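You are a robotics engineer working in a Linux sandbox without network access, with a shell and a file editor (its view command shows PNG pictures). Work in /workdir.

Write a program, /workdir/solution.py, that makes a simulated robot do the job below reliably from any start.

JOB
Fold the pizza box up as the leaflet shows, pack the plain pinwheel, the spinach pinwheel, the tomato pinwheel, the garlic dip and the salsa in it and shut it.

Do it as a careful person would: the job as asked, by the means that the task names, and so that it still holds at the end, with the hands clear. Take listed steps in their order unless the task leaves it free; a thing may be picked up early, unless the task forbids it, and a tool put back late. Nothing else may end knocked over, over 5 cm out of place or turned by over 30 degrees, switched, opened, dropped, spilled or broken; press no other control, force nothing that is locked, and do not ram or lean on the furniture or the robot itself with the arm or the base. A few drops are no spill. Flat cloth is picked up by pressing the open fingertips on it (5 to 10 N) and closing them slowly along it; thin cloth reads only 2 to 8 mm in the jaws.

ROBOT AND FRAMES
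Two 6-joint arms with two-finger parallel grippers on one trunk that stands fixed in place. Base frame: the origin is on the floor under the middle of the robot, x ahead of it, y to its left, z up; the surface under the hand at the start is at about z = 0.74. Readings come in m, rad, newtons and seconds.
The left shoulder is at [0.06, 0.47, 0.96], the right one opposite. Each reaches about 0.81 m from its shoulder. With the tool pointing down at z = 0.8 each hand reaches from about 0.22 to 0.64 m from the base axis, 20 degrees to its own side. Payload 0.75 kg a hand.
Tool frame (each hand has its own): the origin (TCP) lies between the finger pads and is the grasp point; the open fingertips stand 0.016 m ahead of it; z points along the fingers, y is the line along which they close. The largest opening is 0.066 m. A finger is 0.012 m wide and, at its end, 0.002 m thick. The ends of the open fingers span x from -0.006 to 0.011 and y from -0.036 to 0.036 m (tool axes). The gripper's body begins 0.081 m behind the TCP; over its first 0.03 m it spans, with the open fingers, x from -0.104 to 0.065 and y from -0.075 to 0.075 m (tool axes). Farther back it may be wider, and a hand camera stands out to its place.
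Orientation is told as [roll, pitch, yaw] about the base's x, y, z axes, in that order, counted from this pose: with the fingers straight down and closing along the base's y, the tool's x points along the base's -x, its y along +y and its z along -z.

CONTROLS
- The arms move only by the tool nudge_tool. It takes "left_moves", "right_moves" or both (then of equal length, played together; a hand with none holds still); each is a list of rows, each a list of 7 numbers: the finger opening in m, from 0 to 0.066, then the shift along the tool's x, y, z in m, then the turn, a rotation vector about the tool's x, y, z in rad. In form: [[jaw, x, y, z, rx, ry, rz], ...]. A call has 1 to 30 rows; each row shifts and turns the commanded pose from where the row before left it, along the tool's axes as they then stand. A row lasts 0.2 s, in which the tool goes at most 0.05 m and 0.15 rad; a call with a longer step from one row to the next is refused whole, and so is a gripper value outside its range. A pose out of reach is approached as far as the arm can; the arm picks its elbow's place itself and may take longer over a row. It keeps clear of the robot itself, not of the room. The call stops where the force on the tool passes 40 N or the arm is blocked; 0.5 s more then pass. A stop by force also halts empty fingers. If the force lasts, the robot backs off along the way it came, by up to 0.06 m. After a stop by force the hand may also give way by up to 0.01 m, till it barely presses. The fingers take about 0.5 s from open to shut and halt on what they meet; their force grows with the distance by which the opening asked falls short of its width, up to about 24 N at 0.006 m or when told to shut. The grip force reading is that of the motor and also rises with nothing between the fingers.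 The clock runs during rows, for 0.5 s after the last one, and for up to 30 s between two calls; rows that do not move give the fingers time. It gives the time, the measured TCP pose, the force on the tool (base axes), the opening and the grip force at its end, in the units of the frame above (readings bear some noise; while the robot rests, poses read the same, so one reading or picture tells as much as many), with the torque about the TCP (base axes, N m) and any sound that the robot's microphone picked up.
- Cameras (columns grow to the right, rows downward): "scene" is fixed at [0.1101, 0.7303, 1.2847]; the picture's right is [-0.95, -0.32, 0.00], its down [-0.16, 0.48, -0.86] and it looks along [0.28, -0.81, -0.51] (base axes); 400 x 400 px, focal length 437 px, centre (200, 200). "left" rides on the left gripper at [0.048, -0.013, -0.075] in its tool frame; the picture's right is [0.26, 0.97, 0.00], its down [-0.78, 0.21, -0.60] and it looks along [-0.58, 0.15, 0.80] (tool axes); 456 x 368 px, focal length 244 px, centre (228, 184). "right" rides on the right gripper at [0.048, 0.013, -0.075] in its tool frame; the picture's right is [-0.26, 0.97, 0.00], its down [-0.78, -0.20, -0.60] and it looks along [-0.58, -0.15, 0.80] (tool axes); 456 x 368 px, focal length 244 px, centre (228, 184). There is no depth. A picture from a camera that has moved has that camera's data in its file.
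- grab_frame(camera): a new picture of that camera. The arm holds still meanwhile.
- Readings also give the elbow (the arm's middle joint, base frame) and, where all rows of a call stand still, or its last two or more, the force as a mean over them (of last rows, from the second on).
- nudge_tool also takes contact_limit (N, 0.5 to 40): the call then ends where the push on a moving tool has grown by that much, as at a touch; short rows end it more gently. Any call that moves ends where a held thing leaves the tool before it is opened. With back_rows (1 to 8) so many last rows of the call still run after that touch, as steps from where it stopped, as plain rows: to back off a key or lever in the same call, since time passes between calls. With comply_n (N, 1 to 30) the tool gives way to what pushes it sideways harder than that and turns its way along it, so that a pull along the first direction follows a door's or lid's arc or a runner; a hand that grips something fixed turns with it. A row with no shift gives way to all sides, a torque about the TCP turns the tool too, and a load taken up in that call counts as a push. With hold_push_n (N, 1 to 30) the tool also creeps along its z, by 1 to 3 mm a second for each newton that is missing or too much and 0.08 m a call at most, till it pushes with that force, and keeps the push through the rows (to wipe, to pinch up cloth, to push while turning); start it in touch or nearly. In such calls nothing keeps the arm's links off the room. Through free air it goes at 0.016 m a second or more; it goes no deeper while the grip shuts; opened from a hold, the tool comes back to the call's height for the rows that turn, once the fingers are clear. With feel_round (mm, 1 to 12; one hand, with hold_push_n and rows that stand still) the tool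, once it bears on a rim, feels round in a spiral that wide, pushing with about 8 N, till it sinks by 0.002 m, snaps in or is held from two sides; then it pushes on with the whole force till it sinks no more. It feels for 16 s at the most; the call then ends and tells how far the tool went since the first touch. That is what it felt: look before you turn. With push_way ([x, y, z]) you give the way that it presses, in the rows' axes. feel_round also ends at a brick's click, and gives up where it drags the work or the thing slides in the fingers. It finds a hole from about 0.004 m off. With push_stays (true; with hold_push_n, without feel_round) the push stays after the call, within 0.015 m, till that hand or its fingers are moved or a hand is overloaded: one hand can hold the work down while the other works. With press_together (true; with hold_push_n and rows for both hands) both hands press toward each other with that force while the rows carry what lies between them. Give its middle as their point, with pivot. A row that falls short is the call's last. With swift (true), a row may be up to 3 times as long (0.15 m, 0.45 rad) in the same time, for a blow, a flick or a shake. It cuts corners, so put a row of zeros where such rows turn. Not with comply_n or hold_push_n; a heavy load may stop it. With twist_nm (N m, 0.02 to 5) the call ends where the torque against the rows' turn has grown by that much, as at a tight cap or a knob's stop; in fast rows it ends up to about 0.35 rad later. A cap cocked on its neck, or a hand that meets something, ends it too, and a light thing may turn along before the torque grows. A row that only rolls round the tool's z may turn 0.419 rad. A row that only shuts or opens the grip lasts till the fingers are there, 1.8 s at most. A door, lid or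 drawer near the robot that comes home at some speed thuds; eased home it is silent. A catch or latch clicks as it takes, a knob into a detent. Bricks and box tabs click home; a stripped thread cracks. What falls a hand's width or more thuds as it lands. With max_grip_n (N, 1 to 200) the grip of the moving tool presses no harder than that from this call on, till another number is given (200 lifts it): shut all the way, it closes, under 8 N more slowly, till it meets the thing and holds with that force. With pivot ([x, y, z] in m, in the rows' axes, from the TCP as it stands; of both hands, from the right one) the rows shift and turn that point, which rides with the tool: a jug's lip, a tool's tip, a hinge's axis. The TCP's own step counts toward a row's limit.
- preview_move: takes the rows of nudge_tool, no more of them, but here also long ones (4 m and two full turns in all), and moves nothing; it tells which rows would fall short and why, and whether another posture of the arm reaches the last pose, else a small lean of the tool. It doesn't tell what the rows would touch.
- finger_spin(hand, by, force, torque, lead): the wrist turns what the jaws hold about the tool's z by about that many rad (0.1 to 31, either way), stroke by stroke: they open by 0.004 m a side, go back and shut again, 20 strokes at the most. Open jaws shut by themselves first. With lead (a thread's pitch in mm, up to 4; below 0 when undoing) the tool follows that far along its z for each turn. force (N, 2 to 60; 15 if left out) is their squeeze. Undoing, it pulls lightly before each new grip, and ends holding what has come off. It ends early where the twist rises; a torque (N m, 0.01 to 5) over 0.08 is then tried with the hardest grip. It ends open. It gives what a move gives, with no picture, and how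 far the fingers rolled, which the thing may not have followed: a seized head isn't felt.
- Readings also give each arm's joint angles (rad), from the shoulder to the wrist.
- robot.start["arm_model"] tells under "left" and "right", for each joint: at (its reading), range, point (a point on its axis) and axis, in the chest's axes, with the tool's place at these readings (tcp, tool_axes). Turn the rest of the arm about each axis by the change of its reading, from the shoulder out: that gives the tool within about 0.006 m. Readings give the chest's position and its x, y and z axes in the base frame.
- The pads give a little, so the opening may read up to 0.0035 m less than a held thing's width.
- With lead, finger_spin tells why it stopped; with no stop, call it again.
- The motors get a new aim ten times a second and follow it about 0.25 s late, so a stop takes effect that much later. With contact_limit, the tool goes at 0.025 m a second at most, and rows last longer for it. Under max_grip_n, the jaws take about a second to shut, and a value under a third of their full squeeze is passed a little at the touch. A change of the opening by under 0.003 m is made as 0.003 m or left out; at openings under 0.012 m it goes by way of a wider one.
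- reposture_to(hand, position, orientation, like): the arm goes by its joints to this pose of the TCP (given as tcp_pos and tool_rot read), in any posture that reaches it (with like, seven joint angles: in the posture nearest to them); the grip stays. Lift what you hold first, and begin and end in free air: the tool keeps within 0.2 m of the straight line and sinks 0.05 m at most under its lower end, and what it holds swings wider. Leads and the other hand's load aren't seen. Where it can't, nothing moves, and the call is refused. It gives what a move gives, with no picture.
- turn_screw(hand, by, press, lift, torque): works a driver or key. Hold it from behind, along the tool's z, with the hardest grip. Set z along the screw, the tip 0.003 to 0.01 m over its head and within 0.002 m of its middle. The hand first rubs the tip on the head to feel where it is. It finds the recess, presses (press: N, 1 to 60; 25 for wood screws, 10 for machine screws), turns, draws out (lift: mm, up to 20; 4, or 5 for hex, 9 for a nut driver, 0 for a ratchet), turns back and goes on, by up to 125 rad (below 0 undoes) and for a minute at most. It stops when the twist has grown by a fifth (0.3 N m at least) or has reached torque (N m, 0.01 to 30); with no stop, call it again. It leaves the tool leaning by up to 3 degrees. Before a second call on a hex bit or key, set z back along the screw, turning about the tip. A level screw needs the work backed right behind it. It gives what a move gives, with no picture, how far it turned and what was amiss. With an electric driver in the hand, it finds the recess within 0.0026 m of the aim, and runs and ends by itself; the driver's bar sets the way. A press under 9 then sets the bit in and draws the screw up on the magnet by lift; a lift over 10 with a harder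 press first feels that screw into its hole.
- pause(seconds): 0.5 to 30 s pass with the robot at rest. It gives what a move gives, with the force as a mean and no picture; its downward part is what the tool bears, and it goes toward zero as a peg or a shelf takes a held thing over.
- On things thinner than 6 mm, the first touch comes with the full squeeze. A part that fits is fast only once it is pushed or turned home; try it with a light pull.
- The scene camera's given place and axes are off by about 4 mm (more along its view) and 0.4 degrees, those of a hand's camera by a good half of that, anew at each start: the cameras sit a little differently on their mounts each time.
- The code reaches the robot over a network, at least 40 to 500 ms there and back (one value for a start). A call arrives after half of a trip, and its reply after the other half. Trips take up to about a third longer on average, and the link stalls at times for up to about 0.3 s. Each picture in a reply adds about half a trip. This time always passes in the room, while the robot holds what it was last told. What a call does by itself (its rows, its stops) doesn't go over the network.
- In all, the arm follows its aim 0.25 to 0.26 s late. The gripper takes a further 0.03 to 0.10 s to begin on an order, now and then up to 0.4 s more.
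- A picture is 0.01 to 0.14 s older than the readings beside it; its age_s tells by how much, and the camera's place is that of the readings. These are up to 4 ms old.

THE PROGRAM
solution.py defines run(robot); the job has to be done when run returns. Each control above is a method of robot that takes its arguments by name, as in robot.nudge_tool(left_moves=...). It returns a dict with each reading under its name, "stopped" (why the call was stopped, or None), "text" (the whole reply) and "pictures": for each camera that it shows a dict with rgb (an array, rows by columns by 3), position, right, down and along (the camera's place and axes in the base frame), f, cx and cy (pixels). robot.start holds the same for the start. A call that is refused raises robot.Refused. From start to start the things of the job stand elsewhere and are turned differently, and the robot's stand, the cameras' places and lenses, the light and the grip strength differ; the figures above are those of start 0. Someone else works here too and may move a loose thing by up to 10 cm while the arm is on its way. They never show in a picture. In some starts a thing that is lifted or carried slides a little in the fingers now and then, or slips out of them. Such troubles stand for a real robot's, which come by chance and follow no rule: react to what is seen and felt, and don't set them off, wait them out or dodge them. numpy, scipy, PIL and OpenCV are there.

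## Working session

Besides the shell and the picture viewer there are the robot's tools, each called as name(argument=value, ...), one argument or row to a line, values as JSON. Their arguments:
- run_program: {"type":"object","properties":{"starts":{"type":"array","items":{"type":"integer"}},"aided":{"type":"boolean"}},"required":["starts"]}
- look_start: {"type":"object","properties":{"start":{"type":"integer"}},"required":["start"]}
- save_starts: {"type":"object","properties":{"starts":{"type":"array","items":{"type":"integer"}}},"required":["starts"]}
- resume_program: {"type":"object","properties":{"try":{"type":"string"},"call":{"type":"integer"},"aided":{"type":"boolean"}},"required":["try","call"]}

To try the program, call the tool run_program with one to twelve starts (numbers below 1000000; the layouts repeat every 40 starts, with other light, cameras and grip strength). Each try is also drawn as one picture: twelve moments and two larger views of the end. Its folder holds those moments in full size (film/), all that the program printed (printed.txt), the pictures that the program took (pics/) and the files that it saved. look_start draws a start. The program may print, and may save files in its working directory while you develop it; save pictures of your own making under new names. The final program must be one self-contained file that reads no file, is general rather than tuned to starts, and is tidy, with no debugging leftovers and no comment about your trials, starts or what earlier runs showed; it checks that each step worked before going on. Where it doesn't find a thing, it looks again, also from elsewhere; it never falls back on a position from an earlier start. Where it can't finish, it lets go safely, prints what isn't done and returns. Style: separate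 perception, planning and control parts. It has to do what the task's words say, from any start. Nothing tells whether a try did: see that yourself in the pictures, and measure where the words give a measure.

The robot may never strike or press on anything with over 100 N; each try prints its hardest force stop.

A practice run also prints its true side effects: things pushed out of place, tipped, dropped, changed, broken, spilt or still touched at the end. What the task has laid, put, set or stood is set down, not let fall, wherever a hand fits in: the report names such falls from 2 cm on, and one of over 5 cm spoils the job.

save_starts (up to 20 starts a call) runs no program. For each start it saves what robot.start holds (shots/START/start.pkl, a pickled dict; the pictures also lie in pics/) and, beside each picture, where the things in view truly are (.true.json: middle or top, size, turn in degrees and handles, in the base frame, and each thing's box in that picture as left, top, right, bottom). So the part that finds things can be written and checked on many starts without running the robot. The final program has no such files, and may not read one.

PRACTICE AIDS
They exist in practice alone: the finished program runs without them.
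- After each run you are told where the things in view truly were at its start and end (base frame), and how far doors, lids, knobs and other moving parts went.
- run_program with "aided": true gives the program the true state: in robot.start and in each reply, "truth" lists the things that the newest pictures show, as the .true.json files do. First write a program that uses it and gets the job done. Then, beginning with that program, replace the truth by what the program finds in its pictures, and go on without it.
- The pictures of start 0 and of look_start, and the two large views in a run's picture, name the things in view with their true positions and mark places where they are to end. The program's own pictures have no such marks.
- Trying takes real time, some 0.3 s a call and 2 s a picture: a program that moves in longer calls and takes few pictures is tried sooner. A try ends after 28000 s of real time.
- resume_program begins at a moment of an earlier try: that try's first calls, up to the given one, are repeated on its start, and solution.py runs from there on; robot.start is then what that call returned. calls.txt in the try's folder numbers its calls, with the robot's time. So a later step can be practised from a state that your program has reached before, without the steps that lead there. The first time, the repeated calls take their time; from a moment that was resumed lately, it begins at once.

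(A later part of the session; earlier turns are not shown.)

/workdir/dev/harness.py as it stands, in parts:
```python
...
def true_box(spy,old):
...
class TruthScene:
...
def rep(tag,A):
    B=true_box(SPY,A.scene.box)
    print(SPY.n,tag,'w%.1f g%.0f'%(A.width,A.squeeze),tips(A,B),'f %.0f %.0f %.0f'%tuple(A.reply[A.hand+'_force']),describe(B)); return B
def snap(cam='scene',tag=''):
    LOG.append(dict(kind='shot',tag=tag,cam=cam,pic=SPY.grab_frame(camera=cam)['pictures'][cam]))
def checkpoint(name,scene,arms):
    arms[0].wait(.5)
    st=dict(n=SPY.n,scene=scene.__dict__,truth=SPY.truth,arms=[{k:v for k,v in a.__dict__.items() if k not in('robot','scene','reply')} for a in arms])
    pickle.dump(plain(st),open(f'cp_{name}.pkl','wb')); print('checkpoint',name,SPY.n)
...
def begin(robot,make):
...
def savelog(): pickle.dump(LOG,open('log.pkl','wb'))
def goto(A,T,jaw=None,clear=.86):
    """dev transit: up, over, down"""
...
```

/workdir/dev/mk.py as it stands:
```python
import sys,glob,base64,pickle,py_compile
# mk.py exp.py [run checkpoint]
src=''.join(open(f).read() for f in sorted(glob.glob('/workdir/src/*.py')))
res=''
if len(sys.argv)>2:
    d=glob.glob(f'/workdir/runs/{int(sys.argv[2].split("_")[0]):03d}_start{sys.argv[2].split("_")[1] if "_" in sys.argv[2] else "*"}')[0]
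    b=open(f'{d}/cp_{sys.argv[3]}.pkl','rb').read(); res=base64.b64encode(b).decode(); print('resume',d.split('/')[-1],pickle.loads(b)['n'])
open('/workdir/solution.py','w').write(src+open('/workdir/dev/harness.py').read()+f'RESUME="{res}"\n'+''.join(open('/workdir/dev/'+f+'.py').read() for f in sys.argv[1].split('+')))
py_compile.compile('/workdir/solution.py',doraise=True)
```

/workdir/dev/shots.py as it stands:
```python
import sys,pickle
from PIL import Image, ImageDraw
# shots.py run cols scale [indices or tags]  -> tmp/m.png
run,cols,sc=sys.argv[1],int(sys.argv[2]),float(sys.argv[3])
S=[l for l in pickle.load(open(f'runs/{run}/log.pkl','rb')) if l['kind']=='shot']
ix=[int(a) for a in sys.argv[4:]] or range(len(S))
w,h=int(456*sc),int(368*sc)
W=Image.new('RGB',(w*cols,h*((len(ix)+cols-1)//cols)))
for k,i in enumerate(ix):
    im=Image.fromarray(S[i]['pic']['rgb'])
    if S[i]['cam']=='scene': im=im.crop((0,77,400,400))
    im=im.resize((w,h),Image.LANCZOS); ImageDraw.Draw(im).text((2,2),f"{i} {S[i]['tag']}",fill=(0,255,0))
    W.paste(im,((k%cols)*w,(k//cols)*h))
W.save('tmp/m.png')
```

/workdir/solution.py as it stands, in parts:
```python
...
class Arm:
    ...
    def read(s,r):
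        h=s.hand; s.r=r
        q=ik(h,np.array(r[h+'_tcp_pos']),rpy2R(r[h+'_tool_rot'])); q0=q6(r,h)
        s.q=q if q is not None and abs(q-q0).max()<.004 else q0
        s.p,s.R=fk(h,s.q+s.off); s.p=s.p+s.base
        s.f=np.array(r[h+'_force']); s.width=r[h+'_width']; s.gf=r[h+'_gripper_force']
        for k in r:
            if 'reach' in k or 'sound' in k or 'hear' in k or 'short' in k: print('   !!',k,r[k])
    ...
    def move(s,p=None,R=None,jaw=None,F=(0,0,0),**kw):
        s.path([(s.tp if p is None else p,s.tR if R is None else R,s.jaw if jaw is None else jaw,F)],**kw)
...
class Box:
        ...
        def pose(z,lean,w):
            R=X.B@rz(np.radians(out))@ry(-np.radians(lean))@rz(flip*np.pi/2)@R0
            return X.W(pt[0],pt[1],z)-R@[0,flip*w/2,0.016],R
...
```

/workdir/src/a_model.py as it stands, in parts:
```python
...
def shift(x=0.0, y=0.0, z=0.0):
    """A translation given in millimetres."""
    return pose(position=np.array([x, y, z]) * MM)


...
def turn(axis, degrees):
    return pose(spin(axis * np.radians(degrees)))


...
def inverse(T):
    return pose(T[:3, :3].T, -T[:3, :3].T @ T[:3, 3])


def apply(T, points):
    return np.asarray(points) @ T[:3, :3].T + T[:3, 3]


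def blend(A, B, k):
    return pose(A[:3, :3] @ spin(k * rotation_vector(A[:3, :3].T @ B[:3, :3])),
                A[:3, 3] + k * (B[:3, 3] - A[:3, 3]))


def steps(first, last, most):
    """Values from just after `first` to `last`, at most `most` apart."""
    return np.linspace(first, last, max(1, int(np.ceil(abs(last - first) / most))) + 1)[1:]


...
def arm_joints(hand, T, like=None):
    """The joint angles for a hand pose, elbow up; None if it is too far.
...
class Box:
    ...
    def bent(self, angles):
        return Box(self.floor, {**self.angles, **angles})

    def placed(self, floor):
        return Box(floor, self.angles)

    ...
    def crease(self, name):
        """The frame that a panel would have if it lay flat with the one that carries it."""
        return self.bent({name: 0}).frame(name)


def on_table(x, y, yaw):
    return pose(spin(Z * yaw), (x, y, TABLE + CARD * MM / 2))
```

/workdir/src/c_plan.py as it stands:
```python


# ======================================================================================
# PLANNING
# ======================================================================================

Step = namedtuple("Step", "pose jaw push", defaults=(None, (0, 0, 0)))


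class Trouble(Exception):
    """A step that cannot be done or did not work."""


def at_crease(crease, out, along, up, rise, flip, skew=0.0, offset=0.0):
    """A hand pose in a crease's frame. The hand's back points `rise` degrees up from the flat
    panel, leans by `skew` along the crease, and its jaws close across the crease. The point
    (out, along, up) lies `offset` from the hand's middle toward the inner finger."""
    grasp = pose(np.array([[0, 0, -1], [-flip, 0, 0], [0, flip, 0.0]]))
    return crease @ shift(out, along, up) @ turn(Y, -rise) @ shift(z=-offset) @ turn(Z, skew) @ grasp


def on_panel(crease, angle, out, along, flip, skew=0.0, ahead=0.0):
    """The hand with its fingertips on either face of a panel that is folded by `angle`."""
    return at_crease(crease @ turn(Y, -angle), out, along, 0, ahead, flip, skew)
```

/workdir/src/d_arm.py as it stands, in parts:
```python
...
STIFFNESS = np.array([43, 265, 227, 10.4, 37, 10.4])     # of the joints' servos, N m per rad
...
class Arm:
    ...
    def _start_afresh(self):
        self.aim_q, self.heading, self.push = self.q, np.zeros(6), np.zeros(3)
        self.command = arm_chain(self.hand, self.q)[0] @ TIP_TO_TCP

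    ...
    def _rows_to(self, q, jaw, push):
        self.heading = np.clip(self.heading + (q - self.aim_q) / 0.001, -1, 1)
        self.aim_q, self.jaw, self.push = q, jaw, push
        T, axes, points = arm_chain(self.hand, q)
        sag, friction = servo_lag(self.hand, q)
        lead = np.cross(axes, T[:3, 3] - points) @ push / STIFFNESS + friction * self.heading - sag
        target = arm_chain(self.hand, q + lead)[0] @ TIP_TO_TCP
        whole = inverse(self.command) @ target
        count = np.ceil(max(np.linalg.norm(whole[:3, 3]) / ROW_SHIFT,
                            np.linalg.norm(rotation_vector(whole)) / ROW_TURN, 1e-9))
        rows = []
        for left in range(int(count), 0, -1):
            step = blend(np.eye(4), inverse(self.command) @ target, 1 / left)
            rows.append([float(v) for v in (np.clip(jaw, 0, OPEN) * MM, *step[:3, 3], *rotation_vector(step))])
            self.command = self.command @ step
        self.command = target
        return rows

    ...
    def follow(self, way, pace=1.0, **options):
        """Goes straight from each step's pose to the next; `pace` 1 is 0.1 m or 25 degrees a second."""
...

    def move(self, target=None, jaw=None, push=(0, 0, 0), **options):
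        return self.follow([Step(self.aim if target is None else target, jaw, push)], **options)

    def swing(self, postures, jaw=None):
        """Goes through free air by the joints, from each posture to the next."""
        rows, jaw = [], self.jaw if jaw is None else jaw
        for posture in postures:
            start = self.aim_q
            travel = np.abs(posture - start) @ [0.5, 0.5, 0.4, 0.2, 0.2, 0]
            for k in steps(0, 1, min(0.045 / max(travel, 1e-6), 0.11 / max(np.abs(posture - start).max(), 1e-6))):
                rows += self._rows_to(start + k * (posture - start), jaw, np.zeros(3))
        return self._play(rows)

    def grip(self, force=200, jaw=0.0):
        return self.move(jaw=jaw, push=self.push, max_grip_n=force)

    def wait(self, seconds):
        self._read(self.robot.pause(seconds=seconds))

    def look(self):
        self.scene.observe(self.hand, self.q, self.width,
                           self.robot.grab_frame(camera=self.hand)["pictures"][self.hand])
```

```bash
cd /workdir; grep -l "ear'" runs/*/solution.py | tail -12; sed -n '/^def run/,$p' runs/021_start9/solution.py | head -40; cut -c1-170 runs/021_start9/printed.txt | head -20
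```

```text
runs/016_start9/solution.py
runs/017_start9/solution.py
runs/018_start9/solution.py
runs/019_start9/solution.py
runs/020_start9/solution.py
runs/021_start9/solution.py
runs/022_start9/solution.py
runs/023_start9/solution.py
runs/024_start9/solution.py
runs/025_start9/solution.py
runs/026_start9/solution.py
runs/027_start9/solution.py
def run(robot):
    A=Arm(robot,'right',9); X=Box(robot.start['truth'])
    rep=lambda t,p=False: report(A,X,t,p)
    def pose(u,v,z,lean,w,flip=1):
        R=X.B@ry(-np.radians(lean))@rz(flip*np.pi/2)@R0
        return X.W(u,v,z)-R@[0,-flip*w/2,0.016],R
    try:
        A.move(A.p+[0,-.02,.06]); A.move(jaw=.066)
        A.jump(*pose(152,-109,90,0,.066)); A.shot(); X.up(A.r['truth'])
        A.move(*pose(152,-109,30,0,.066)); rep('down',1)
        for g in (1,2,3,4,6,8):
            A.move(jaw=0.03,max_grip_n=g); rep('g%d'%g)
            A.read(robot.pause(seconds=1)); rep('  ')
            if A.width<.032: break
        A.move(jaw=.066); rep('open',1)
    finally: save()
down w66.0 g0.0 (152.9 -112.7 31.5) (86.9 -112.0 31.4) f 2 -0 3 box 392 -226 741 -14d LBE=72.7 
g1 w44.0 g1.5 (141.9 -112.9 29.4) (97.9 -112.5 29.3) f 2 -0 3 box 392 -226 741 -14d LBE=71.8 
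   w44.0 g1.2 (141.9 -113.2 29.2) (97.9 -112.6 29.2) f 1 -1 2 box 392 -226 741 -14d LBE=71.5 
g2 w43.2 g3.4 (142.0 -113.2 29.3) (98.8 -112.7 29.2) f 1 0 3 box 391 -226 741 -14d LBE=71.3 
   w43.2 g3.5 (141.9 -113.4 29.2) (98.7 -112.9 29.1) f -0 -1 3 box 391 -226 741 -14d LBE=71.1 
g3 w43.2 g3.7 (141.8 -113.3 29.0) (98.6 -112.8 28.9) f 0 0 3 box 391 -226 741 -14d LBE=71.0 
   w43.2 g3.3 (141.8 -113.4 29.0) (98.6 -112.9 28.9) f 1 0 3 box 391 -226 741 -14d LBE=70.8 
g4 w43.2 g4.0 (141.8 -113.4 29.0) (98.6 -112.9 28.9) f 1 -0 3 box 391 -226 741 -14d LBE=70.7 
   w43.2 g3.4 (141.8 -113.5 28.9) (98.6 -113.0 28.8) f 1 -1 3 box 391 -226 741 -14d LBE=70.6 
g6 w43.2 g3.1 (141.7 -113.5 28.9) (98.5 -113.0 28.8) f 0 1 3 box 391 -226 741 -14d LBE=70.5 
   w43.2 g3.9 (141.7 -113.6 28.7) (98.5 -113.1 28.7) f 0 -1 2 box 391 -226 741 -14d LBE=70.3 
g8 w43.0 g6.1 (141.6 -113.7 28.7) (98.6 -113.2 28.7) f -1 -1 3 box 391 -226 741 -14d LBE=70.3 
   w43.0 g5.7 (141.6 -113.7 28.7) (98.6 -113.2 28.7) f -1 -2 2 box 391 -226 741 -14d LBE=70.3 
open w66.0 g0.1 (152.4 -114.4 28.5) (86.4 -113.6 28.7) f -2 -1 2 box 391 -226 741 -14d LBE=70.3 
```

```bash
cd /workdir; for r in 013 014 015 016; do echo == $r; head -c 700 runs/${r}_start9/printed.txt; done; sed -n '/^def run/,$p' runs/015_start9/solution.py | head -40
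```

```text
== 013
trial side 24 7 -3.2
press w 57.8 gf 0.0 [[148.4, -19.4, 0.6], [90.7, -19.4, 3.4]] [-2.  1. 32.] box[0.393, -0.234, 0.741] -16 tilt0 
close w 49.3 gf 8.6 [[143.8, -20.0, 0.8], [94.6, -20.1, 2.9]] [ 5.  2. 14.] box[0.394, -0.234, 0.741] -16 tilt0 
lean w 48.0 gf 5.2 [[143.7, -20.7, 5.2], [95.8, -20.4, 2.8]] [13.  3. 13.] box[0.391, -0.233, 0.741] -16 tilt0 LS=5.2 
lean w 47.8 gf 4.3 [[143.3, -20.1, 8.8], [95.9, -19.8, 2.9]] [12.  2. 14.] box[0.389, -0.232, 0.741] -17 tilt0 LS=9.2 
lean w 19.2 gf 0.2 [[114.9, -20.4, 6.4], [96.0, -20.4, 2.9]] [-1. -1. 19.] box[0.39, -0.231, 0.741] -18 tilt0 
off w 22.2 gf 0.0 [[114.7, -16.5, 11.4], [93.1, -17.2, 6.4]] [ 8.  5. -4.] box[0.39, -0.231, 0.741] -18 == 014
air w 60.0 gf 0.0 [[1.7, -25.3, 69.8], [1.8, 34.7, 70.8]] [1. 2. 3.] box[0.393, -0.234, 0.741] -16 tilt0 
air w 52.0 gf 0.1 [[1.1, -22.0, 69.5], [1.2, 30.0, 70.2]] [2. 2. 2.] box[0.393, -0.234, 0.741] -16 tilt0 
air w 44.0 gf 0.0 [[1.0, -18.2, 69.5], [1.0, 25.8, 70.1]] [1. 0. 1.] box[0.393, -0.234, 0.741] -16 tilt0 
press w 60.0 gf 0.0 [[-1.1, -29.9, 1.7], [-0.9, 30.1, 1.8]] [ 0.  1. 17.] box[0.393, -0.234, 0.741] -16 tilt0 
 close 0.052 w 52.5 gf 1.2 [[-1.5, -23.6, 1.4], [-1.0, 28.9, 1.8]] [ 0.  2. 16.] box[0.393, -0.235, 0.741] -16 tilt0 
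 close 0.044 w 45.2 gf 3.0 [[-1.4, -19.7, 1.6], [-1.1, 25.5, 1.9]] [-1.  0. 15.] box[0.393, -0.235, 0.741] -16 tilt0 
 close 0.036 w 37.2 gf 2.8 [[-1.8, == 015
lean w 56.8 gf 3.6 [[-119.5, 95.1, 2.1], [-121.2, 134.8, 42.7]] [ 2.  6. 28.] box[0.396, -0.235, 0.742] -13 tilt0 RFE=48.2 
open w 63.3 gf 0.0 [[-119.5, 95.5, 1.1], [-120.3, 139.9, 46.2]] [-1.  3. 13.] box[0.394, -0.237, 0.742] -14 tilt0 RFE=19.2 
lean w 54.0 gf 3.4 [[-117.8, 96.8, 1.5], [-117.1, 147.9, 18.8]] [ 5.  7. 13.] box[0.394, -0.238, 0.742] -13 tilt0 RFE=36.6 
grip w 54.0 gf 13.3 [[-117.9, 96.8, 1.4], [-117.2, 148.0, 18.7]] [ 4.  8. 12.] box[0.394, -0.238, 0.742] -13 tilt0 RFE=36.6 
bend w 49.8 gf 7.1 [[-118.0, 101.0, 2.4], [-117.2, 150.8, 2.8]] [4. 9. 2.] box[0.384, -0.259, 0.742] -14 tilt0 RFE=20.8 
open w 61.5 gf 3.9 [[-117.6, 102.9, 0.5], [-116.7, 164.4, -1.1]] [ -7. -13.  17.] == 016
STOP stopped in row 3 (left hand): the force on the tool changed by as much as was asked; the commanded pose now lies on the row's line, as far along as the tool got
touch [ 0.4693 -0.1284  0.7886] [ 1.9 -3.6 -3.1] stopped in row 3 (left hand): the force on the tool changed by as much as was asked; the commanded pose now lies on the row's line, as far along as the tool got
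hold [ 0.4593 -0.1111  0.7568] [ 0.7 -1.3  2.4]
Traceback (most recent call last):
  File "solution.py", lidef run(robot):
    A=Arm(robot,'right',9); Lf=Arm(robot,'left'); X=Box(robot.start['truth'])
```

```bash
cd /workdir; cat > dev/p.py <<'E'
def down(P): return (0,0,-P)
def lift_ear(S,A,name,flip,top=45):
    C=S.box.crease(name)
    def P(up,lean,w): return at_crease(C,-8,0,up+1.3,90+lean,flip,offset=w/2)
    goto(A,P(60,-1.6,66),66); A.look(); C=S.box.crease(name)
    A.follow([Step(P(12,-1.6,66)),Step(P(5,-1.6,66)),Step(P(0,-1.6,66)),Step(P(0,-1.6,66),None,down(11)),Step(P(0,-1.6,66),None,down(22))])
    A.move(P(0,-1.6,62),0,down(22),max_grip_n=5); rep('close',A); w=A.width
    A.follow([Step(P(0,a,w),None,down(20-a/4.5)) for a in steps(0,top,4)]); rep('lean',A)
    A.follow([Step(P(0,top*.6,66),66,down(8)),Step(P(30,top*.4,66))]); rep('off',A)
def slide(A,S,T,target):
    way=[Step(blend(S.box.floor,target,k)@inverse(S.box.floor)@T) for k in steps(0,1,.1)]
    A.follow(way,pace=.7); S.box=S.box.placed(target)
def start_side(S,A,side,flip,std,top=55):
    name=side+' back ear'; s=SIDES[side]; sk=20*s
    def P(side_angle,a,out=38,B=None): return on_panel((B or S.box).bent({side+' side':side_angle}).crease(name),a,out,4*s,flip,sk)
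    C=S.box.crease(name); w=30
    def U(out,up): return at_crease(C,out,4*s,up,50,flip,sk,offset=-w/2)
    goto(A,U(95,50),w); A.look(); C=S.box.crease(name)
    A.follow([Step(U(66,8)),Step(U(42,4))]); rep('under',A)
    A.move(P(0,47),12); A.grip(); rep('pinch',A)
    if std is not None: slide(A,S,P(0,47),std); rep('slid',A)
    for a in steps(0,top,top/3):
        A.follow([Step(P(b,47)) for b in steps(a-top/3,a,4)]); rep('rot',A)
    A.move(jaw=25); A.move(A.aim@shift(z=-40)); rep('open',A)
def fold_side(S,A,name,flip,along,L=49,top=147,hold=10):
    C=S.box.crease(name)
    def P(up,lean,w,inner=-10): return at_crease(C,inner,along,up+1.3,90+lean,flip,offset=w/2)
    goto(A,P(70,0,66),66); A.look(); C=S.box.crease(name)
    A.follow([Step(P(12,1,66)),Step(P(0,2,66)),Step(P(0,2,66),None,down(10)),Step(P(0,2,66),None,down(20))])
    a=S.box.angles[name]; w=10+L*np.cos(np.radians(a))
    A.move(P(0,2,w),w-3,down(20),max_grip_n=10); rep('touch',A)
    A.follow([Step(P(0,l,w),w-6-l/3,down(20)) for l in (6,10,14)]); rep('lean',A)
    A.follow([Step(P(0,14*(x-16)/(w-16),x),x,down(20)) for x in steps(w-10,16,4)],max_grip_n=200); rep('fold',A)
    A.follow([Step(P(1,0,16)),Step(on_panel(C,90,27,along,flip),8)]); A.grip(); rep('pinch',A)
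    for a0,a1 in ((90,105),(105,120),(120,135),(135,top)):
        A.follow([Step(on_panel(C,a,27,along,flip)) for a in steps(a0,a1,4)]); rep('over',A)
    A.wait(hold)
    A.follow([Step(on_panel(C,a,27,along,flip)) for a in steps(top,90,5)]); rep('back',A)
    A.move(jaw=30); A.move(A.aim@shift(z=-50)); rep('open',A)
E
cat > dev/f1.py <<'E'
def run(robot):
    S,A,L=begin(robot,lambda spy:TruthScene(spy,9))
    try:
        goto(L,pose(position=(.3,.45,1.0))@DOWN)
        goto(A,S.box.floor@shift(0,-100,200)@DOWN); A.look()
        lift_ear(S,A,'far back ear',1)
        checkpoint('a',S,[A,L])
        start_side(S,A,'far',1,on_table(.36,-.19,0)); snap()
        checkpoint('b',S,[A,L])
        fold_side(S,A,'far side',-1,-50); A.look(); snap()
        checkpoint('c',S,[A,L])
    finally: savelog()
E
python3 dev/mk.py p+f1; python3 - <<'E'
exec(open('/workdir/solution.py').read())
B=Box(on_table(.36,-.19,0),{n:0 for n in CREASES})
for n in ('far back ear','near back ear','far side','near side'):
  for flip in (1,-1):
    C=B.crease(n); print(n,flip,'y',C[:3,1].round(),[np.degrees(arm_joints('right',at_crease(C,20,0,0,r,flip))).round()[3:] for r in (50,90,140) if arm_joints('right',at_crease(C,20,0,0,r,flip)) is not None], at_crease(C,0,0,0,90,flip)[:3,0].round())
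print(at_crease(B.crease('far back ear'),0,0,0,90,1,20)[:3,2])
E
```

```text
far back ear 1 y [1. 0. 0.] [array([ 56.,  51., -39.]), array([ 0., 47., 21.]), array([-37.,  90.,  50.])] [-1. -0.  0.]
far back ear -1 y [1. 0. 0.] [array([ 56.,  51., 141.]), array([   0.,   47., -159.]), array([ -37.,   90., -130.])] [1. 0. 0.]
near back ear 1 y [1. 0. 0.] [array([ 98.,  40., -90.]), array([ 0., 21., 42.]), array([-22.,  74.,  77.])] [-1. -0.  0.]
near back ear -1 y [1. 0. 0.] [array([98., 40., 90.]), array([   0.,   21., -138.]), array([ -22.,   74., -103.])] [1. 0. 0.]
far side 1 y [0. 1. 0.] [array([  0.,  55., -56.]), array([-106.,   36.,   56.])] [ 0. -1.  0.]
far side -1 y [0. 1. 0.] [array([  0.,  55., 124.]), array([-106.,   36., -124.])] [0. 1. 0.]
near side 1 y [-0. -1.  0.] [array([ -79.,   40., -116.]), array([ -0.,  32., 147.]), array([ 29.,  82., 113.])] [0. 1. 0.]
near side -1 y [-0. -1.  0.] [array([-79.,  40.,  64.]), array([ -0.,  32., -33.]), array([ 29.,  82., -67.])] [-0. -1.  0.]
[-0.3  0.  -0.9]
```

```bash
cd /workdir; sed -i "s/fold_side(S,A,'far side',-1,-50)/fold_side(S,A,'far side',1,-50)/" dev/f1.py; python3 dev/mk.py p+f1
```

```text
(no output)
```

run_program(
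  starts=[9],
  aided=true,
)

```text
start 9: the program ran to its end; ended at 81 s after 43 calls; force stops 0; side effects: none; picture: runs/028_start9/film.png
truly, at the start (base frame, m): pizza box middle [0.393, -0.234, 0.741], turned 164.0 degrees; plain pinwheel middle [0.582, 0.172, 0.754], turned -85.0 degrees; pizza box inside top [0.393, -0.235, 0.743], turned 164.0 degrees; spinach pinwheel middle [0.497, 0.165, 0.754], turned -15.0 degrees; tomato pinwheel middle [0.413, 0.157, 0.754], turned 55.0 degrees; garlic dip middle [0.549, 0.087, 0.754], turned 95.0 degrees; salsa middle [0.46, 0.079, 0.754], turned 95.0 degrees; black serving tray middle [0.501, 0.124, 0.746], turned 95.0 degrees; pizza box right front ear middle [0.311, -0.079, 0.741], turned to -0.0 degrees (shut 90.0, open 0.0); pizza box inner wall middle [0.442, -0.059, 0.741], turned to 0.0 degrees (shut 90.0, open 0.0); pizza box right side middle [0.277, -0.201, 0.741], turned to 0.0 degrees (shut 90.0, open 0.0); pizza box wall top middle [0.435, -0.085, 0.741], turned to -0.0 degrees (shut 90.0, open 0.0); pizza box front wall middle [0.427, -0.112, 0.741], turned to -0.0 degrees (shut 90.0, open 0.0); small orange t-shirt middle [0.472, 0.368, 0.772], its own corners (two of the hem, then the upper outer ends) [[0.551, 0.373, 0.741], [0.479, 0.365, 0.741], [0.423, 0.467, 0.741], [0.527, 0.291, 0.741]], the middle of its top edge [0.388, 0.391, 0.745], 20% lying open; pizza box right back ear middle [0.243, -0.323, 0.741], turned to 0.0 degrees (shut 90.0, open 0.0); pizza box back wall middle [0.36, -0.355, 0.741], turned to -0.0 degrees (shut 90.0, open 0.0)
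truly, at the end (base frame, m): pizza box middle [0.39, -0.215, 0.742], turned 167.0 degrees; plain pinwheel middle [0.582, 0.172, 0.754], turned -85.0 degrees; pizza box inside top [0.39, -0.217, 0.743], turned 167.0 degrees; spinach pinwheel middle [0.497, 0.165, 0.754], turned -15.0 degrees; tomato pinwheel middle [0.413, 0.157, 0.754], turned 55.0 degrees; garlic dip middle [0.549, 0.087, 0.754], turned 95.0 degrees; salsa middle [0.46, 0.079, 0.754], turned 95.0 degrees; pizza box left side middle [0.508, -0.242, 0.742], turned to -0.0 degrees (shut 90.0, open 0.0); pizza box left back ear middle [0.48, -0.365, 0.742], turned to 0.6 degrees (shut 90.0, open 0.0); pizza box back wall middle [0.362, -0.338, 0.742], turned to 0.0 degrees (shut 90.0, open 0.0); pizza box left front ear middle [0.537, -0.118, 0.742], turned to 0.0 degrees (shut 90.0, open 0.0); pizza box front wall middle [0.419, -0.092, 0.742], turned to 0.0 degrees (shut 90.0, open 0.0); pizza box left lid wing middle [0.442, -0.484, 0.742], turned to 0.0 degrees (shut 90.0, open 0.0); pizza box wall top middle [0.425, -0.065, 0.742], turned to 0.0 degrees (shut 90.0, open 0.0); pizza box right side middle [0.272, -0.188, 0.742], turned to 0.0 degrees (shut 90.0, open 0.0); pizza box lid middle [0.334, -0.456, 0.742], turned to -0.0 degrees (shut 90.0, open 0.0)
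truly, parts that move: pizza box right front ear turns from 90 (shut) to 0 (open) degrees: -0 at the start, -0 to -0 on the way, 0 at the end; pizza box inner wall turns from 90 (shut) to 0 (open) degrees: 0 at the start, 0 to 0 on the way, 0 at the end; pizza box right side turns from 90 (shut) to 0 (open) degrees: 0 at the start, 0 to 0 on the way, 0 at the end; pizza box wall top turns from 90 (shut) to 0 (open) degrees: -0 at the start, -0 to -0 on the way, 0 at the end; pizza box front wall turns from 90 (shut) to 0 (open) degrees: -0 at the start, -0 to -0 on the way, 0 at the end; pizza box right back ear turns from 90 (shut) to 0 (open) degrees: 0 at the start, 0 to 0 on the way, 0 at the end; pizza box back wall turns from 90 (shut) to 0 (open) degrees: -0 at the start, -0 to -0 on the way, 0 at the end; pizza box left front ear turns from 90 (shut) to 0 (open) degrees: -0 at the start, -0 to -0 on the way, 0 at the end
7 close w55.8 g3 (123 -152 2.3) (123 -96 4.1) f -7 -6 22 [394 -233 -15.5d] 
8 lean w0.0 g0 (119 -104 8.6) f -10 -6 4 [383 -222 -14.6d] 
9 off w66.0 g0 (126 -171 58.6) (129 -108 39.5) f 10 5 -4 [389 -215 -13.0d] 
checkpoint a 10
13 under w30.0 g0 (127 -131 10.5) (127 -109 30.2) f -9 -0 3 [389 -215 -13.0d] 
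15 pinch w0.0 g26 (126 -117 35.1) f 11 -1 -6 [389 -215 -13.0d] 
16 slid w0.0 g25 (118 -68 36.1) f -11 -0 3 [389 -215 -12.9d] 
17 rot w0.0 g25 (109 -71 44.5) f 9 -0 -5 [389 -215 -12.9d] 
18 rot w0.0 g26 (96 -74 47.2) f 8 0 -6 [389 -215 -12.9d] 
19 rot w0.0 g25 (84 -77 47.9) f 7 -0 -4 [389 -215 -12.9d] 
21 open w25.0 g0 (85 -112 68.7) (67 -98 78.8) f 6 1 -6 [389 -215 -12.9d] 
checkpoint b 23
28 touch w56.0 g0 (141 -47 3.9) (85 -47 2.6) f 6 2 7 [389 -215 -13.1d] 
29 lean w49.5 g0 (133 -50 13.3) (85 -48 3.0) f 9 2 5 [389 -215 -12.9d] 
30 fold w16.3 g0 (102 -47 2.9) (86 -47 3.0) f -6 -4 17 [390 -215 -13.1d] 
32 pinch w0.0 g24 (98 -44 37.6) f -1 0 -4 [390 -215 -13.1d] 
33 over w0.0 g24 (91 -44 35.1) f 9 4 -4 [390 -215 -13.1d] 
34 over w0.0 g25 (83 -44 31.1) f 7 3 -3 [390 -215 -13.1d] 
35 over w0.0 g25 (78 -44 26.6) f 3 1 3 [390 -215 -13.1d] 
36 over w0.0 g24 (74 -43 22.3) f 2 1 3 [390 -215 -13.1d] 
38 back w0.0 g25 (97 -45 36.0) f -8 -4 1 [390 -215 -13.1d] 
40 open w30.0 g0 (112 -44 85.3) (82 -45 85.1) f -2 0 -5 [390 -215 -13.1d] 
checkpoint c 43
```

```bash
cd /workdir; python3 - <<'E'
s=open('src/d_arm.py').read()
s=s.replace("self.aim_q, self.heading, self.push = self.q, np.zeros(6), np.zeros(3)","self.aim_q, self.heading, self.push = self.q, np.zeros(6), np.zeros(2)")
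s=s.replace("""        lead = np.cross(axes, T[:3, 3] - points) @ push / STIFFNESS + friction * self.heading - sag
""","""        torques = np.cross(axes, T[:3, 3] - points) @ (-Z * push[0]) + axes @ np.cross(T[:3, 1], -Z) * push[1] * MM
        lead = torques / STIFFNESS + friction * self.heading - sag
""")
s=s.replace("push=(0, 0, 0), **options","push=(0, 0), **options").replace("jaw, np.zeros(3))","jaw, np.zeros(2))")
open('src/d_arm.py','w').write(s)
s=open('src/c_plan.py').read()
s=s.replace('''defaults=(None, (0, 0, 0)))
''','''defaults=(None, (0, 0)))


def down(newtons, at=0.0):
    """A downward push, made `at` millimetres from the hand's middle along its closing line."""
    return newtons, newtons * at
''')
open('src/c_plan.py','w').write(s)
s=open('dev/p.py').read()
s=s.replace("def down(P): return (0,0,-P)\n","")
open('dev/p.py','w').write(s)
E
cat > dev/f2.py <<'E'
def trial(S,A,name,flip,l0,g,N=18,share=1,top=22):
    C=S.box.crease(name); L=55.3 if 'back' in name else 58.3; w0=66
    def P(up,lean,w,inner=-6): return at_crease(C,inner,0,up+1.3,90+lean,flip,offset=w/2)
    goto(A,P(50,l0,66),66); A.look(); C=S.box.crease(name); b0=S.box.floor[:2,3]
    D=lambda n,k=1: down(n,flip*31*share*k)
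    A.follow([Step(P(12,l0,66)),Step(P(5,l0,66)),Step(P(0,l0,66)),Step(P(0,l0,66),None,D(N/2)),Step(P(0,l0,66),None,D(N))])
    def st():
        B=true_box(SPY,S.box); T=inverse(B.crease(name))@A.pose; i,o=[apply(T,[0,sg*flip*A.width/2*MM,0])*1e3+[0,0,1.3] for sg in(1,-1)]
        return B.angles[name],'%.1f w%.1f g%.0f i%.0f,%.1f o%.1f|'%(B.angles[name],A.width,A.squeeze,i[0],i[2],o[2])
    o=st()[1]
    A.move(P(0,l0,L+6),0,D(N),max_grip_n=g); w=A.width; o+=st()[1]
    for a in (0,1.5,3,6,10,15,top):
        if A.width<w-8: break
        A.move(P(0,a,w),None,D(N)); o+=st()[1]
    print(name,l0,g,share,o)
    A.follow([Step(P(1,a*.6,66),66),Step(P(30,a*.4,66))]); print('   set',st()[0])
def run(robot):
    S,A,L=begin(robot,lambda spy:TruthScene(spy,9))
    try:
        goto(L,pose(position=(.3,.45,1.0))@DOWN)
        goto(A,S.box.floor@shift(0,-100,200)@DOWN); A.look()
        trial(S,A,'far back ear',1,-2,4)
        trial(S,A,'near back ear',1,-2,4)
        trial(S,A,'near front ear',-1,-2,4)
        trial(S,A,'far back ear',1,-3,6)
        trial(S,A,'near back ear',1,-3,6)
        goto(A,S.box.floor@shift(0,-100,250)@turn(Z,-90)@DOWN@turn(Y,25)); A.look()
    finally: savelog()
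E
python3 dev/mk.py p+f2
```

```text
(no output)
```

run_program(
  starts=[9],
  aided=true,
)

```text
start 9: the program ran to its end; ended at 71 s after 36 calls; force stops 0; side effects: none; picture: runs/029_start9/film.png
truly, at the start (base frame, m): pizza box middle [0.393, -0.234, 0.741], turned 164.0 degrees; plain pinwheel middle [0.582, 0.172, 0.754], turned -85.0 degrees; pizza box inside top [0.393, -0.235, 0.743], turned 164.0 degrees; spinach pinwheel middle [0.497, 0.165, 0.754], turned -15.0 degrees; tomato pinwheel middle [0.413, 0.157, 0.754], turned 55.0 degrees; garlic dip middle [0.549, 0.087, 0.754], turned 95.0 degrees; salsa middle [0.46, 0.079, 0.754], turned 95.0 degrees; black serving tray middle [0.501, 0.124, 0.746], turned 95.0 degrees; pizza box right front ear middle [0.311, -0.079, 0.741], turned to -0.0 degrees (shut 90.0, open 0.0); pizza box inner wall middle [0.442, -0.059, 0.741], turned to 0.0 degrees (shut 90.0, open 0.0); pizza box right side middle [0.277, -0.201, 0.741], turned to 0.0 degrees (shut 90.0, open 0.0); pizza box wall top middle [0.435, -0.085, 0.741], turned to -0.0 degrees (shut 90.0, open 0.0); pizza box front wall middle [0.427, -0.112, 0.741], turned to -0.0 degrees (shut 90.0, open 0.0); small orange t-shirt middle [0.472, 0.368, 0.772], its own corners (two of the hem, then the upper outer ends) [[0.551, 0.373, 0.741], [0.479, 0.365, 0.741], [0.423, 0.467, 0.741], [0.527, 0.291, 0.741]], the middle of its top edge [0.388, 0.391, 0.745], 20% lying open; pizza box right back ear middle [0.243, -0.323, 0.741], turned to 0.0 degrees (shut 90.0, open 0.0); pizza box back wall middle [0.36, -0.355, 0.741], turned to -0.0 degrees (shut 90.0, open 0.0)
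truly, at the end (base frame, m): pizza box middle [0.398, -0.213, 0.742], turned 168.0 degrees; plain pinwheel middle [0.582, 0.172, 0.754], turned -85.0 degrees; pizza box inside top [0.398, -0.215, 0.743], turned 168.0 degrees; spinach pinwheel middle [0.497, 0.165, 0.754], turned -15.0 degrees; tomato pinwheel middle [0.413, 0.157, 0.754], turned 55.0 degrees; garlic dip middle [0.549, 0.087, 0.754], turned 95.0 degrees; salsa middle [0.46, 0.079, 0.754], turned 95.0 degrees; pizza box back wall middle [0.372, -0.337, 0.742], turned to -0.0 degrees (shut 90.0, open 0.0); pizza box left back ear middle [0.49, -0.362, 0.742], turned to 0.0 degrees (shut 90.0, open 0.0); pizza box right back ear middle [0.254, -0.31, 0.742], turned to 0.0 degrees (shut 90.0, open 0.0); pizza box lid middle [0.346, -0.455, 0.741], turned to 0.0 degrees (shut 90.0, open 0.0); small orange t-shirt middle [0.472, 0.368, 0.772], its own corners (two of the hem, then the upper outer ends) [[0.551, 0.373, 0.741], [0.479, 0.365, 0.741], [0.423, 0.467, 0.741], [0.527, 0.291, 0.741]], the middle of its top edge [0.388, 0.391, 0.745], 20% lying open; pizza box left side middle [0.517, -0.239, 0.742], turned to -0.0 degrees (shut 90.0, open 0.0); pizza box right side middle [0.28, -0.187, 0.742], turned to -0.0 degrees (shut 90.0, open 0.0); pizza box left lid wing middle [0.454, -0.482, 0.742], turned to 0.0 degrees (shut 90.0, open 0.0); pizza box right lid wing middle [0.236, -0.434, 0.742], turned to 0.0 degrees (shut 90.0, open 0.0)
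truly, parts that move: pizza box right front ear turns from 90 (shut) to 0 (open) degrees: -0 at the start, -0 to 0.1 on the way, 0 at the end; pizza box inner wall turns from 90 (shut) to 0 (open) degrees: 0 at the start, 0 to 0 on the way, 0 at the end; pizza box right side turns from 90 (shut) to 0 (open) degrees: 0 at the start, 0 to 0 on the way, -0 at the end; pizza box wall top turns from 90 (shut) to 0 (open) degrees: -0 at the start, -0 to -0 on the way, 0 at the end; pizza box front wall turns from 90 (shut) to 0 (open) degrees: -0 at the start, -0 to -0 on the way, -0 at the end; pizza box right back ear turns from 90 (shut) to 0 (open) degrees: 0 at the start, 0 to 0.1 on the way, 0 at the end; pizza box back wall turns from 90 (shut) to 0 (open) degrees: -0 at the start, -0 to -0 on the way, -0 at the end; pizza box left front ear turns from 90 (shut) to 0 (open) degrees: -0 at the start, -0 to -0 on the way, 0 at the end
far back ear -2 4 1 -0.1 w65.5 g0 i-10,4.5 o2.3|-0.1 w52.2 g2 i4,2.9 o2.1|0.0 w37.2 g0 i7,2.5 o3.0|
   set 0.0
near back ear -2 4 1 0.0 w66.0 g0 i-4,0.8 o-0.8|0.0 w48.0 g0 i4,0.9 o-0.0|0.0 w27.0 g0 i7,1.5 o1.8|
   set 0.0
near front ear -2 4 1 0.0 w66.0 g0 i-3,0.6 o-1.0|0.1 w52.0 g0 i6,0.9 o0.1|-0.0 w37.5 g0 i14,0.8 o1.5|
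   set 0.0
far back ear -3 6 1 -0.1 w65.3 g0 i-12,6.1 o2.6|-0.1 w48.3 g2 i5,4.0 o2.4|0.0 w36.5 g0 i12,2.8 o3.3|
   set 0.0
near back ear -3 6 1 -0.0 w65.8 g0 i-9,2.9 o-0.6|0.0 w48.5 g0 i7,1.4 o-0.6|0.0 w33.5 g0 i9,1.0 o1.3|
   set 0.0
```

```bash
cd /workdir; for r in 017 018 019; do echo == $r; sed -n '/^def run/,$p' runs/${r}_start9/solution.py | grep -v '^ *rep=' | head -24 | cut -c1-190; head -c 900 runs/${r}_start9/printed.txt; done
```

```text
== 017
def run(robot):
    A=Arm(robot,'right',9); Lf=Arm(robot,'left'); X=Box(robot.start['truth'])
    try:
        hold(Lf,X.W(-40,70,3),45)
        pt,out,flip=(120,-92),-90,1
        def pose(z,lean,w):
            R=X.B@rz(np.radians(out))@ry(-np.radians(lean))@rz(flip*np.pi/2)@R0
            return X.W(*pt,z)-R@[0,flip*w/2,0.016],R
        F=(0,0,-22); l0=-1.6; w0=.066
        A.move(jaw=w0); A.jump(*pose(60,l0,w0)); A.shot(); X.up(A.r['truth'])
        A.path([(*pose(15,l0,w0),w0),(*pose(8,l0,w0),w0),(*pose(2.7,l0,w0),w0),(*pose(2.7,l0,w0),w0,F)],step=.02); rep('press')
        A.move(*pose(2.7,l0,w0-.004),jaw=0,F=F,max_grip_n=5)
        for a in (20,35,48):
            A.move(*pose(2.7,a,A.width),F=F,turn=.05)
        rep('lean')
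        A.move(*pose(2.7,48,w0),jaw=w0,F=F); rep('open')
        A.move(*pose(15,48,w0))
        # push with the closed fingers, tool leaning outward
        def arc(phi,lean,r=42):
            phi=np.radians(phi); R=X.B@rz(np.radians(out))@ry(-np.radians(lean))@rz(flip*np.pi/2)@R0
            return X.W(120,-(99.5+r*np.cos(phi)+3.3*np.sin(phi)),1.3+r*np.sin(phi)-3.3*np.cos(phi))-R@[0,0,0.016],R,0
        A.move(X.W(120,-130,90),pose(0,0,0)[1],jaw=0); X.up(A.r['truth'])
        A.path([arc(35,-35,85),arc(8,-35,70),arc(10,-35,50)]+[arc(a,-35) for a in range(20,61,10)]); rep('push')
        A.move(*arc(15,-35,45)); rep('back')
hold [-0.0013  0.0063  0.0047] [  6.4 -10.1  14.9]
press w 65.5 gf 0.0 [[120.0, -158.3, 0.5], [120.2, -92.8, 2.5]] [-2. -3. 25.] box[0.39, -0.228, 0.741] -15 tilt0 
STOP stopped in row 3 (right hand): the force on the tool passed its limit at 40 N (the readings are from after the stop); the commanded pose is now the measured one
lean w 65.0 gf 0.1 [[115.4, -147.1, 38.4], [119.5, -92.4, 3.5]] [6. 3. 3.] box[0.391, -0.228, 0.741] -15 tilt0 LBE=14.4 
open w 65.5 gf 0.1 [[115.3, -152.8, 40.4], [119.5, -97.0, 6.4]] [ 9.  5. -4.] box[0.391, -0.228, 0.742] -15 tilt0 LBE=14.4 
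push w 0.0 gf 12.2 [[148.4, -160.0, 71.7], [148.4, -160.0, 71.7]] [ 4. -2. -5.] box[0.391, -0.228, 0.742] -15 tilt0 LBE=14.4 
back w 0.0 gf 12.1 [[145.5, -177.2, 37.6], [145.5, -177.2, 37.6]] [0. 0. 4.] box[0.391, -0.228, 0.742] -15 tilt0 LBE=14.4 
push w 0.0 gf 11.7 [[146.3, -146.2, 78.4], [146.3, -146.2, 78.4]] [-0. -1. == 018
def run(robot):
    A=Arm(robot,'right',9); Lf=Arm(robot,'left'); X=Box(robot.start['truth'])
    try:
        hold(Lf,X.W(-40,70,3),45)
        pt,out,flip=(120,-92),-90,1
        def pose(z,lean,w):
            R=X.B@rz(np.radians(out))@ry(-np.radians(lean))@rz(flip*np.pi/2)@R0
            return X.W(*pt,z)-R@[0,flip*w/2,0.016],R
        F=(0,0,-22); l0=-1.6; w0=.066
        A.move(jaw=w0); A.jump(*pose(60,l0,w0)); A.shot(); X.up(A.r['truth'])
        A.path([(*pose(15,l0,w0),w0),(*pose(8,l0,w0),w0),(*pose(2.7,l0,w0),w0),(*pose(2.7,l0,w0),w0,F)],step=.02); rep('press')
        A.move(*pose(2.7,l0,w0-.004),jaw=0,F=F,max_grip_n=5)
        for a,P in ((20,18),(35,12),(45,9)):
            A.move(*pose(2.7,a,A.width),F=(0,0,-P),turn=.05)
        rep('lean')
        A.move(*pose(5,45,w0),jaw=w0); rep('open')
        A.move(*pose(15,45,w0))
        r=robot.preview_move(right_moves=[[.066,0,0,0,0,0,0]]); open('prev.txt','w').write(str({k:v for k,v in r.items() if k!='truth'})+str(A.cp)+str(fk('right',A.q)[0]))
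        # push with the closed fingers, tool leaning outward
        def arc(phi,lean,r=42):
            phi=np.radians(phi); R=X.B@rz(np.radians(out))@ry(-np.radians(lean))@rz(flip*np.pi/2)@R0
            return X.W(120,-(99.5+r*np.cos(phi)+3.3*np.sin(phi)),1.3+r*np.sin(phi)-3.3*np.cos(phi))-R@[0,0,0.016],R,0
        A.move(X.W(120,-130,90),pose(0,0,0)[1],jaw=0); X.up(A.r['truth'])
        A.path([arc(35,-35,85),arc(8,-35,70),arc(10,-35,50)]+[arc(a,-35) for a in range(20,61,10)]); rep('push')
hold [-0.0025  0.0072  0.0047] [ 2.2 -2.1 16.6]
press w65.5 g0.0 (120.0 -157.8 0.7) (120.3 -92.3 2.6) f 2 -1 29 box 390 -228 741 -15d 
lean w41.3 g0.0 (117.6 -123.7 31.5) (118.3 -93.0 3.9) f -2 -3 9 box 390 -228 741 -15d LBE=18.5 
open w65.8 g0.0 (119.6 -141.8 53.2) (120.0 -95.5 6.4) f 11 6 -6 box 390 -227 741 -15d LBE=18.5 
push w0.0 g10.2 (118.1 -129.3 37.0) f -2 -1 -5 box 392 -226 741 -14d LBE=59.7 
back w0.0 g9.6 (116.2 -148.9 8.7) f 3 -0 2 box 392 -226 741 -14d LBE=27.7 
push w0.0 g9.7 (117.9 -113.6 41.7) f -3 -1 -5 box 392 -226 741 -14d LBE=77.7 
back w0.0 g10.2 (116.1 -142.9 11.4) f 1 1 4 box 392 -226 741 -14d LBE=37.9 
push w0.0 g9.9 (116.2 -113.1 41.3) f -2 -1 -4 box 392 -226 741 -14d LBE=78.0 
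back w0.0 g10.1 (115.7 -143.1 12.2) f 2 0 4 box 392 -226 741 -14d LBE=44.2 
push w0.0 g9.8 (116.3 -99.8 42.7) f -8 -2 2 box 392 -226 741 -14d LBE=96.8 
back w0.0 g9.8 (116.5 -137.4 25.5) == 019
def run(robot):
    A=Arm(robot,'right',9); Lf=Arm(robot,'left'); X=Box(robot.start['truth'])
    hold(Lf,X.W(-30,60,3),45,P=25)
    def lift(pt,out,P,g,pull,steps,flip=1,l0=-2.2):
        print('trial',P,g,pull,l0); F=np.array([0,0,-P]); w0=.066
        def pose(z,lean,w,d=0):
            R=X.B@rz(np.radians(out))@ry(-np.radians(lean))@rz(flip*np.pi/2)@R0
            return X.W(pt[0]+d,pt[1],z)-R@[0,flip*w/2,0.016],R
        A.move(jaw=w0); A.jump(*pose(60,l0,w0)); A.shot(); X.up(A.r['truth'])
        A.path([(*pose(15,l0,w0),w0),(*pose(8,l0,w0),w0),(*pose(2.7,l0,w0),w0),(*pose(2.7,l0,w0),w0,F/2),(*pose(2.7,l0,w0),w0,F)],step=.02)
        A.move(*pose(2.7,l0,w0,-pull),jaw=0,F=F,max_grip_n=g); rep('close')
        w=A.width; o=''
        for a in steps:
            A.move(*pose(2.7,a,w,-pull),F=F,turn=.05); o+=' %.1f/%.0f/%.1f'%(ang(A,'left side'),A.gf,A.width*1e3)
            if A.width<w-.012: break
            last=A.p,A.R,A.width
        print(o); rep('end')
        A.move(*pose(8,a,A.width),jaw=A.width+.003)
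        A.move(*pose(70,20,.066),jaw=.066)
        return ang(A,'left side')
    try:
        for P,g,pull in [(24,3,0),(24,7,0),(24,11,0),(24,11,4),(24,15,4)]:
            if lift((81,-50),0,P,g,pull,(2,4,5.5,7,8.5,10,12,15,20,30))>3: break
    finally: save()
hold [-0.0012  0.0064  0.0049] [  8.8 -15.1  17.4]
trial 24 3 0 -2.2
close w64.0 g3.4 (147.2 -51.9 0.3) (83.2 -51.5 2.3) f 1 -2 29 box 390 -228 741 -15d 
 0.0/1/46.5
end w46.5 g0.9 (129.5 -51.8 3.3) (83.0 -51.4 2.4) f -1 -1 16 box 390 -228 741 -15d 
trial 24 7 0 -2.2
close w63.8 g5.6 (145.5 -51.2 0.4) (81.7 -50.9 2.4) f 2 -0 29 box 390 -227 741 -15d 
 4.5/8/62.2 7.1/9/62.2 8.3/8/62.2 10.1/8/62.0 11.6/7/62.0 0.0/1/34.0
end w34.0 g0.9 (115.4 -51.6 6.8) (81.7 -50.8 2.3) f -3 -0 19 box 389 -227 741 -15d 
trial 24 11 0 -2.2
close w64.0 g8.6 (145.3 -50.3 0.3) (81.4 -50.5 2.4) f -1 -1 29 box 389 -227 741 -15d 
 4.7/9/62.5 7.1/10/62.5 8.7/9/62.5 10.2/9/62.5 11.3/9/62.5 0.0/0/45.2
end w45.2 g0.0 (126.3 -52.0 8.8) (81.6 -50.6 2.5) f 0 1 17 box 389 -227 741 -15d 
trial 24 11 4 -2.2
close w63.3 g9.1 (144.2 -50.6 0.3) (81.0 -50.7 2.2) f 8 2 14 box 389 -227 741 -15d 
 5.8/10/63.0 7.8/9/62.8 9.4/9/62.8
```

```bash
cd /workdir; python3 dev/shots.py 029_start9 2 1.0 0 6
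```

```text
(no output)
```

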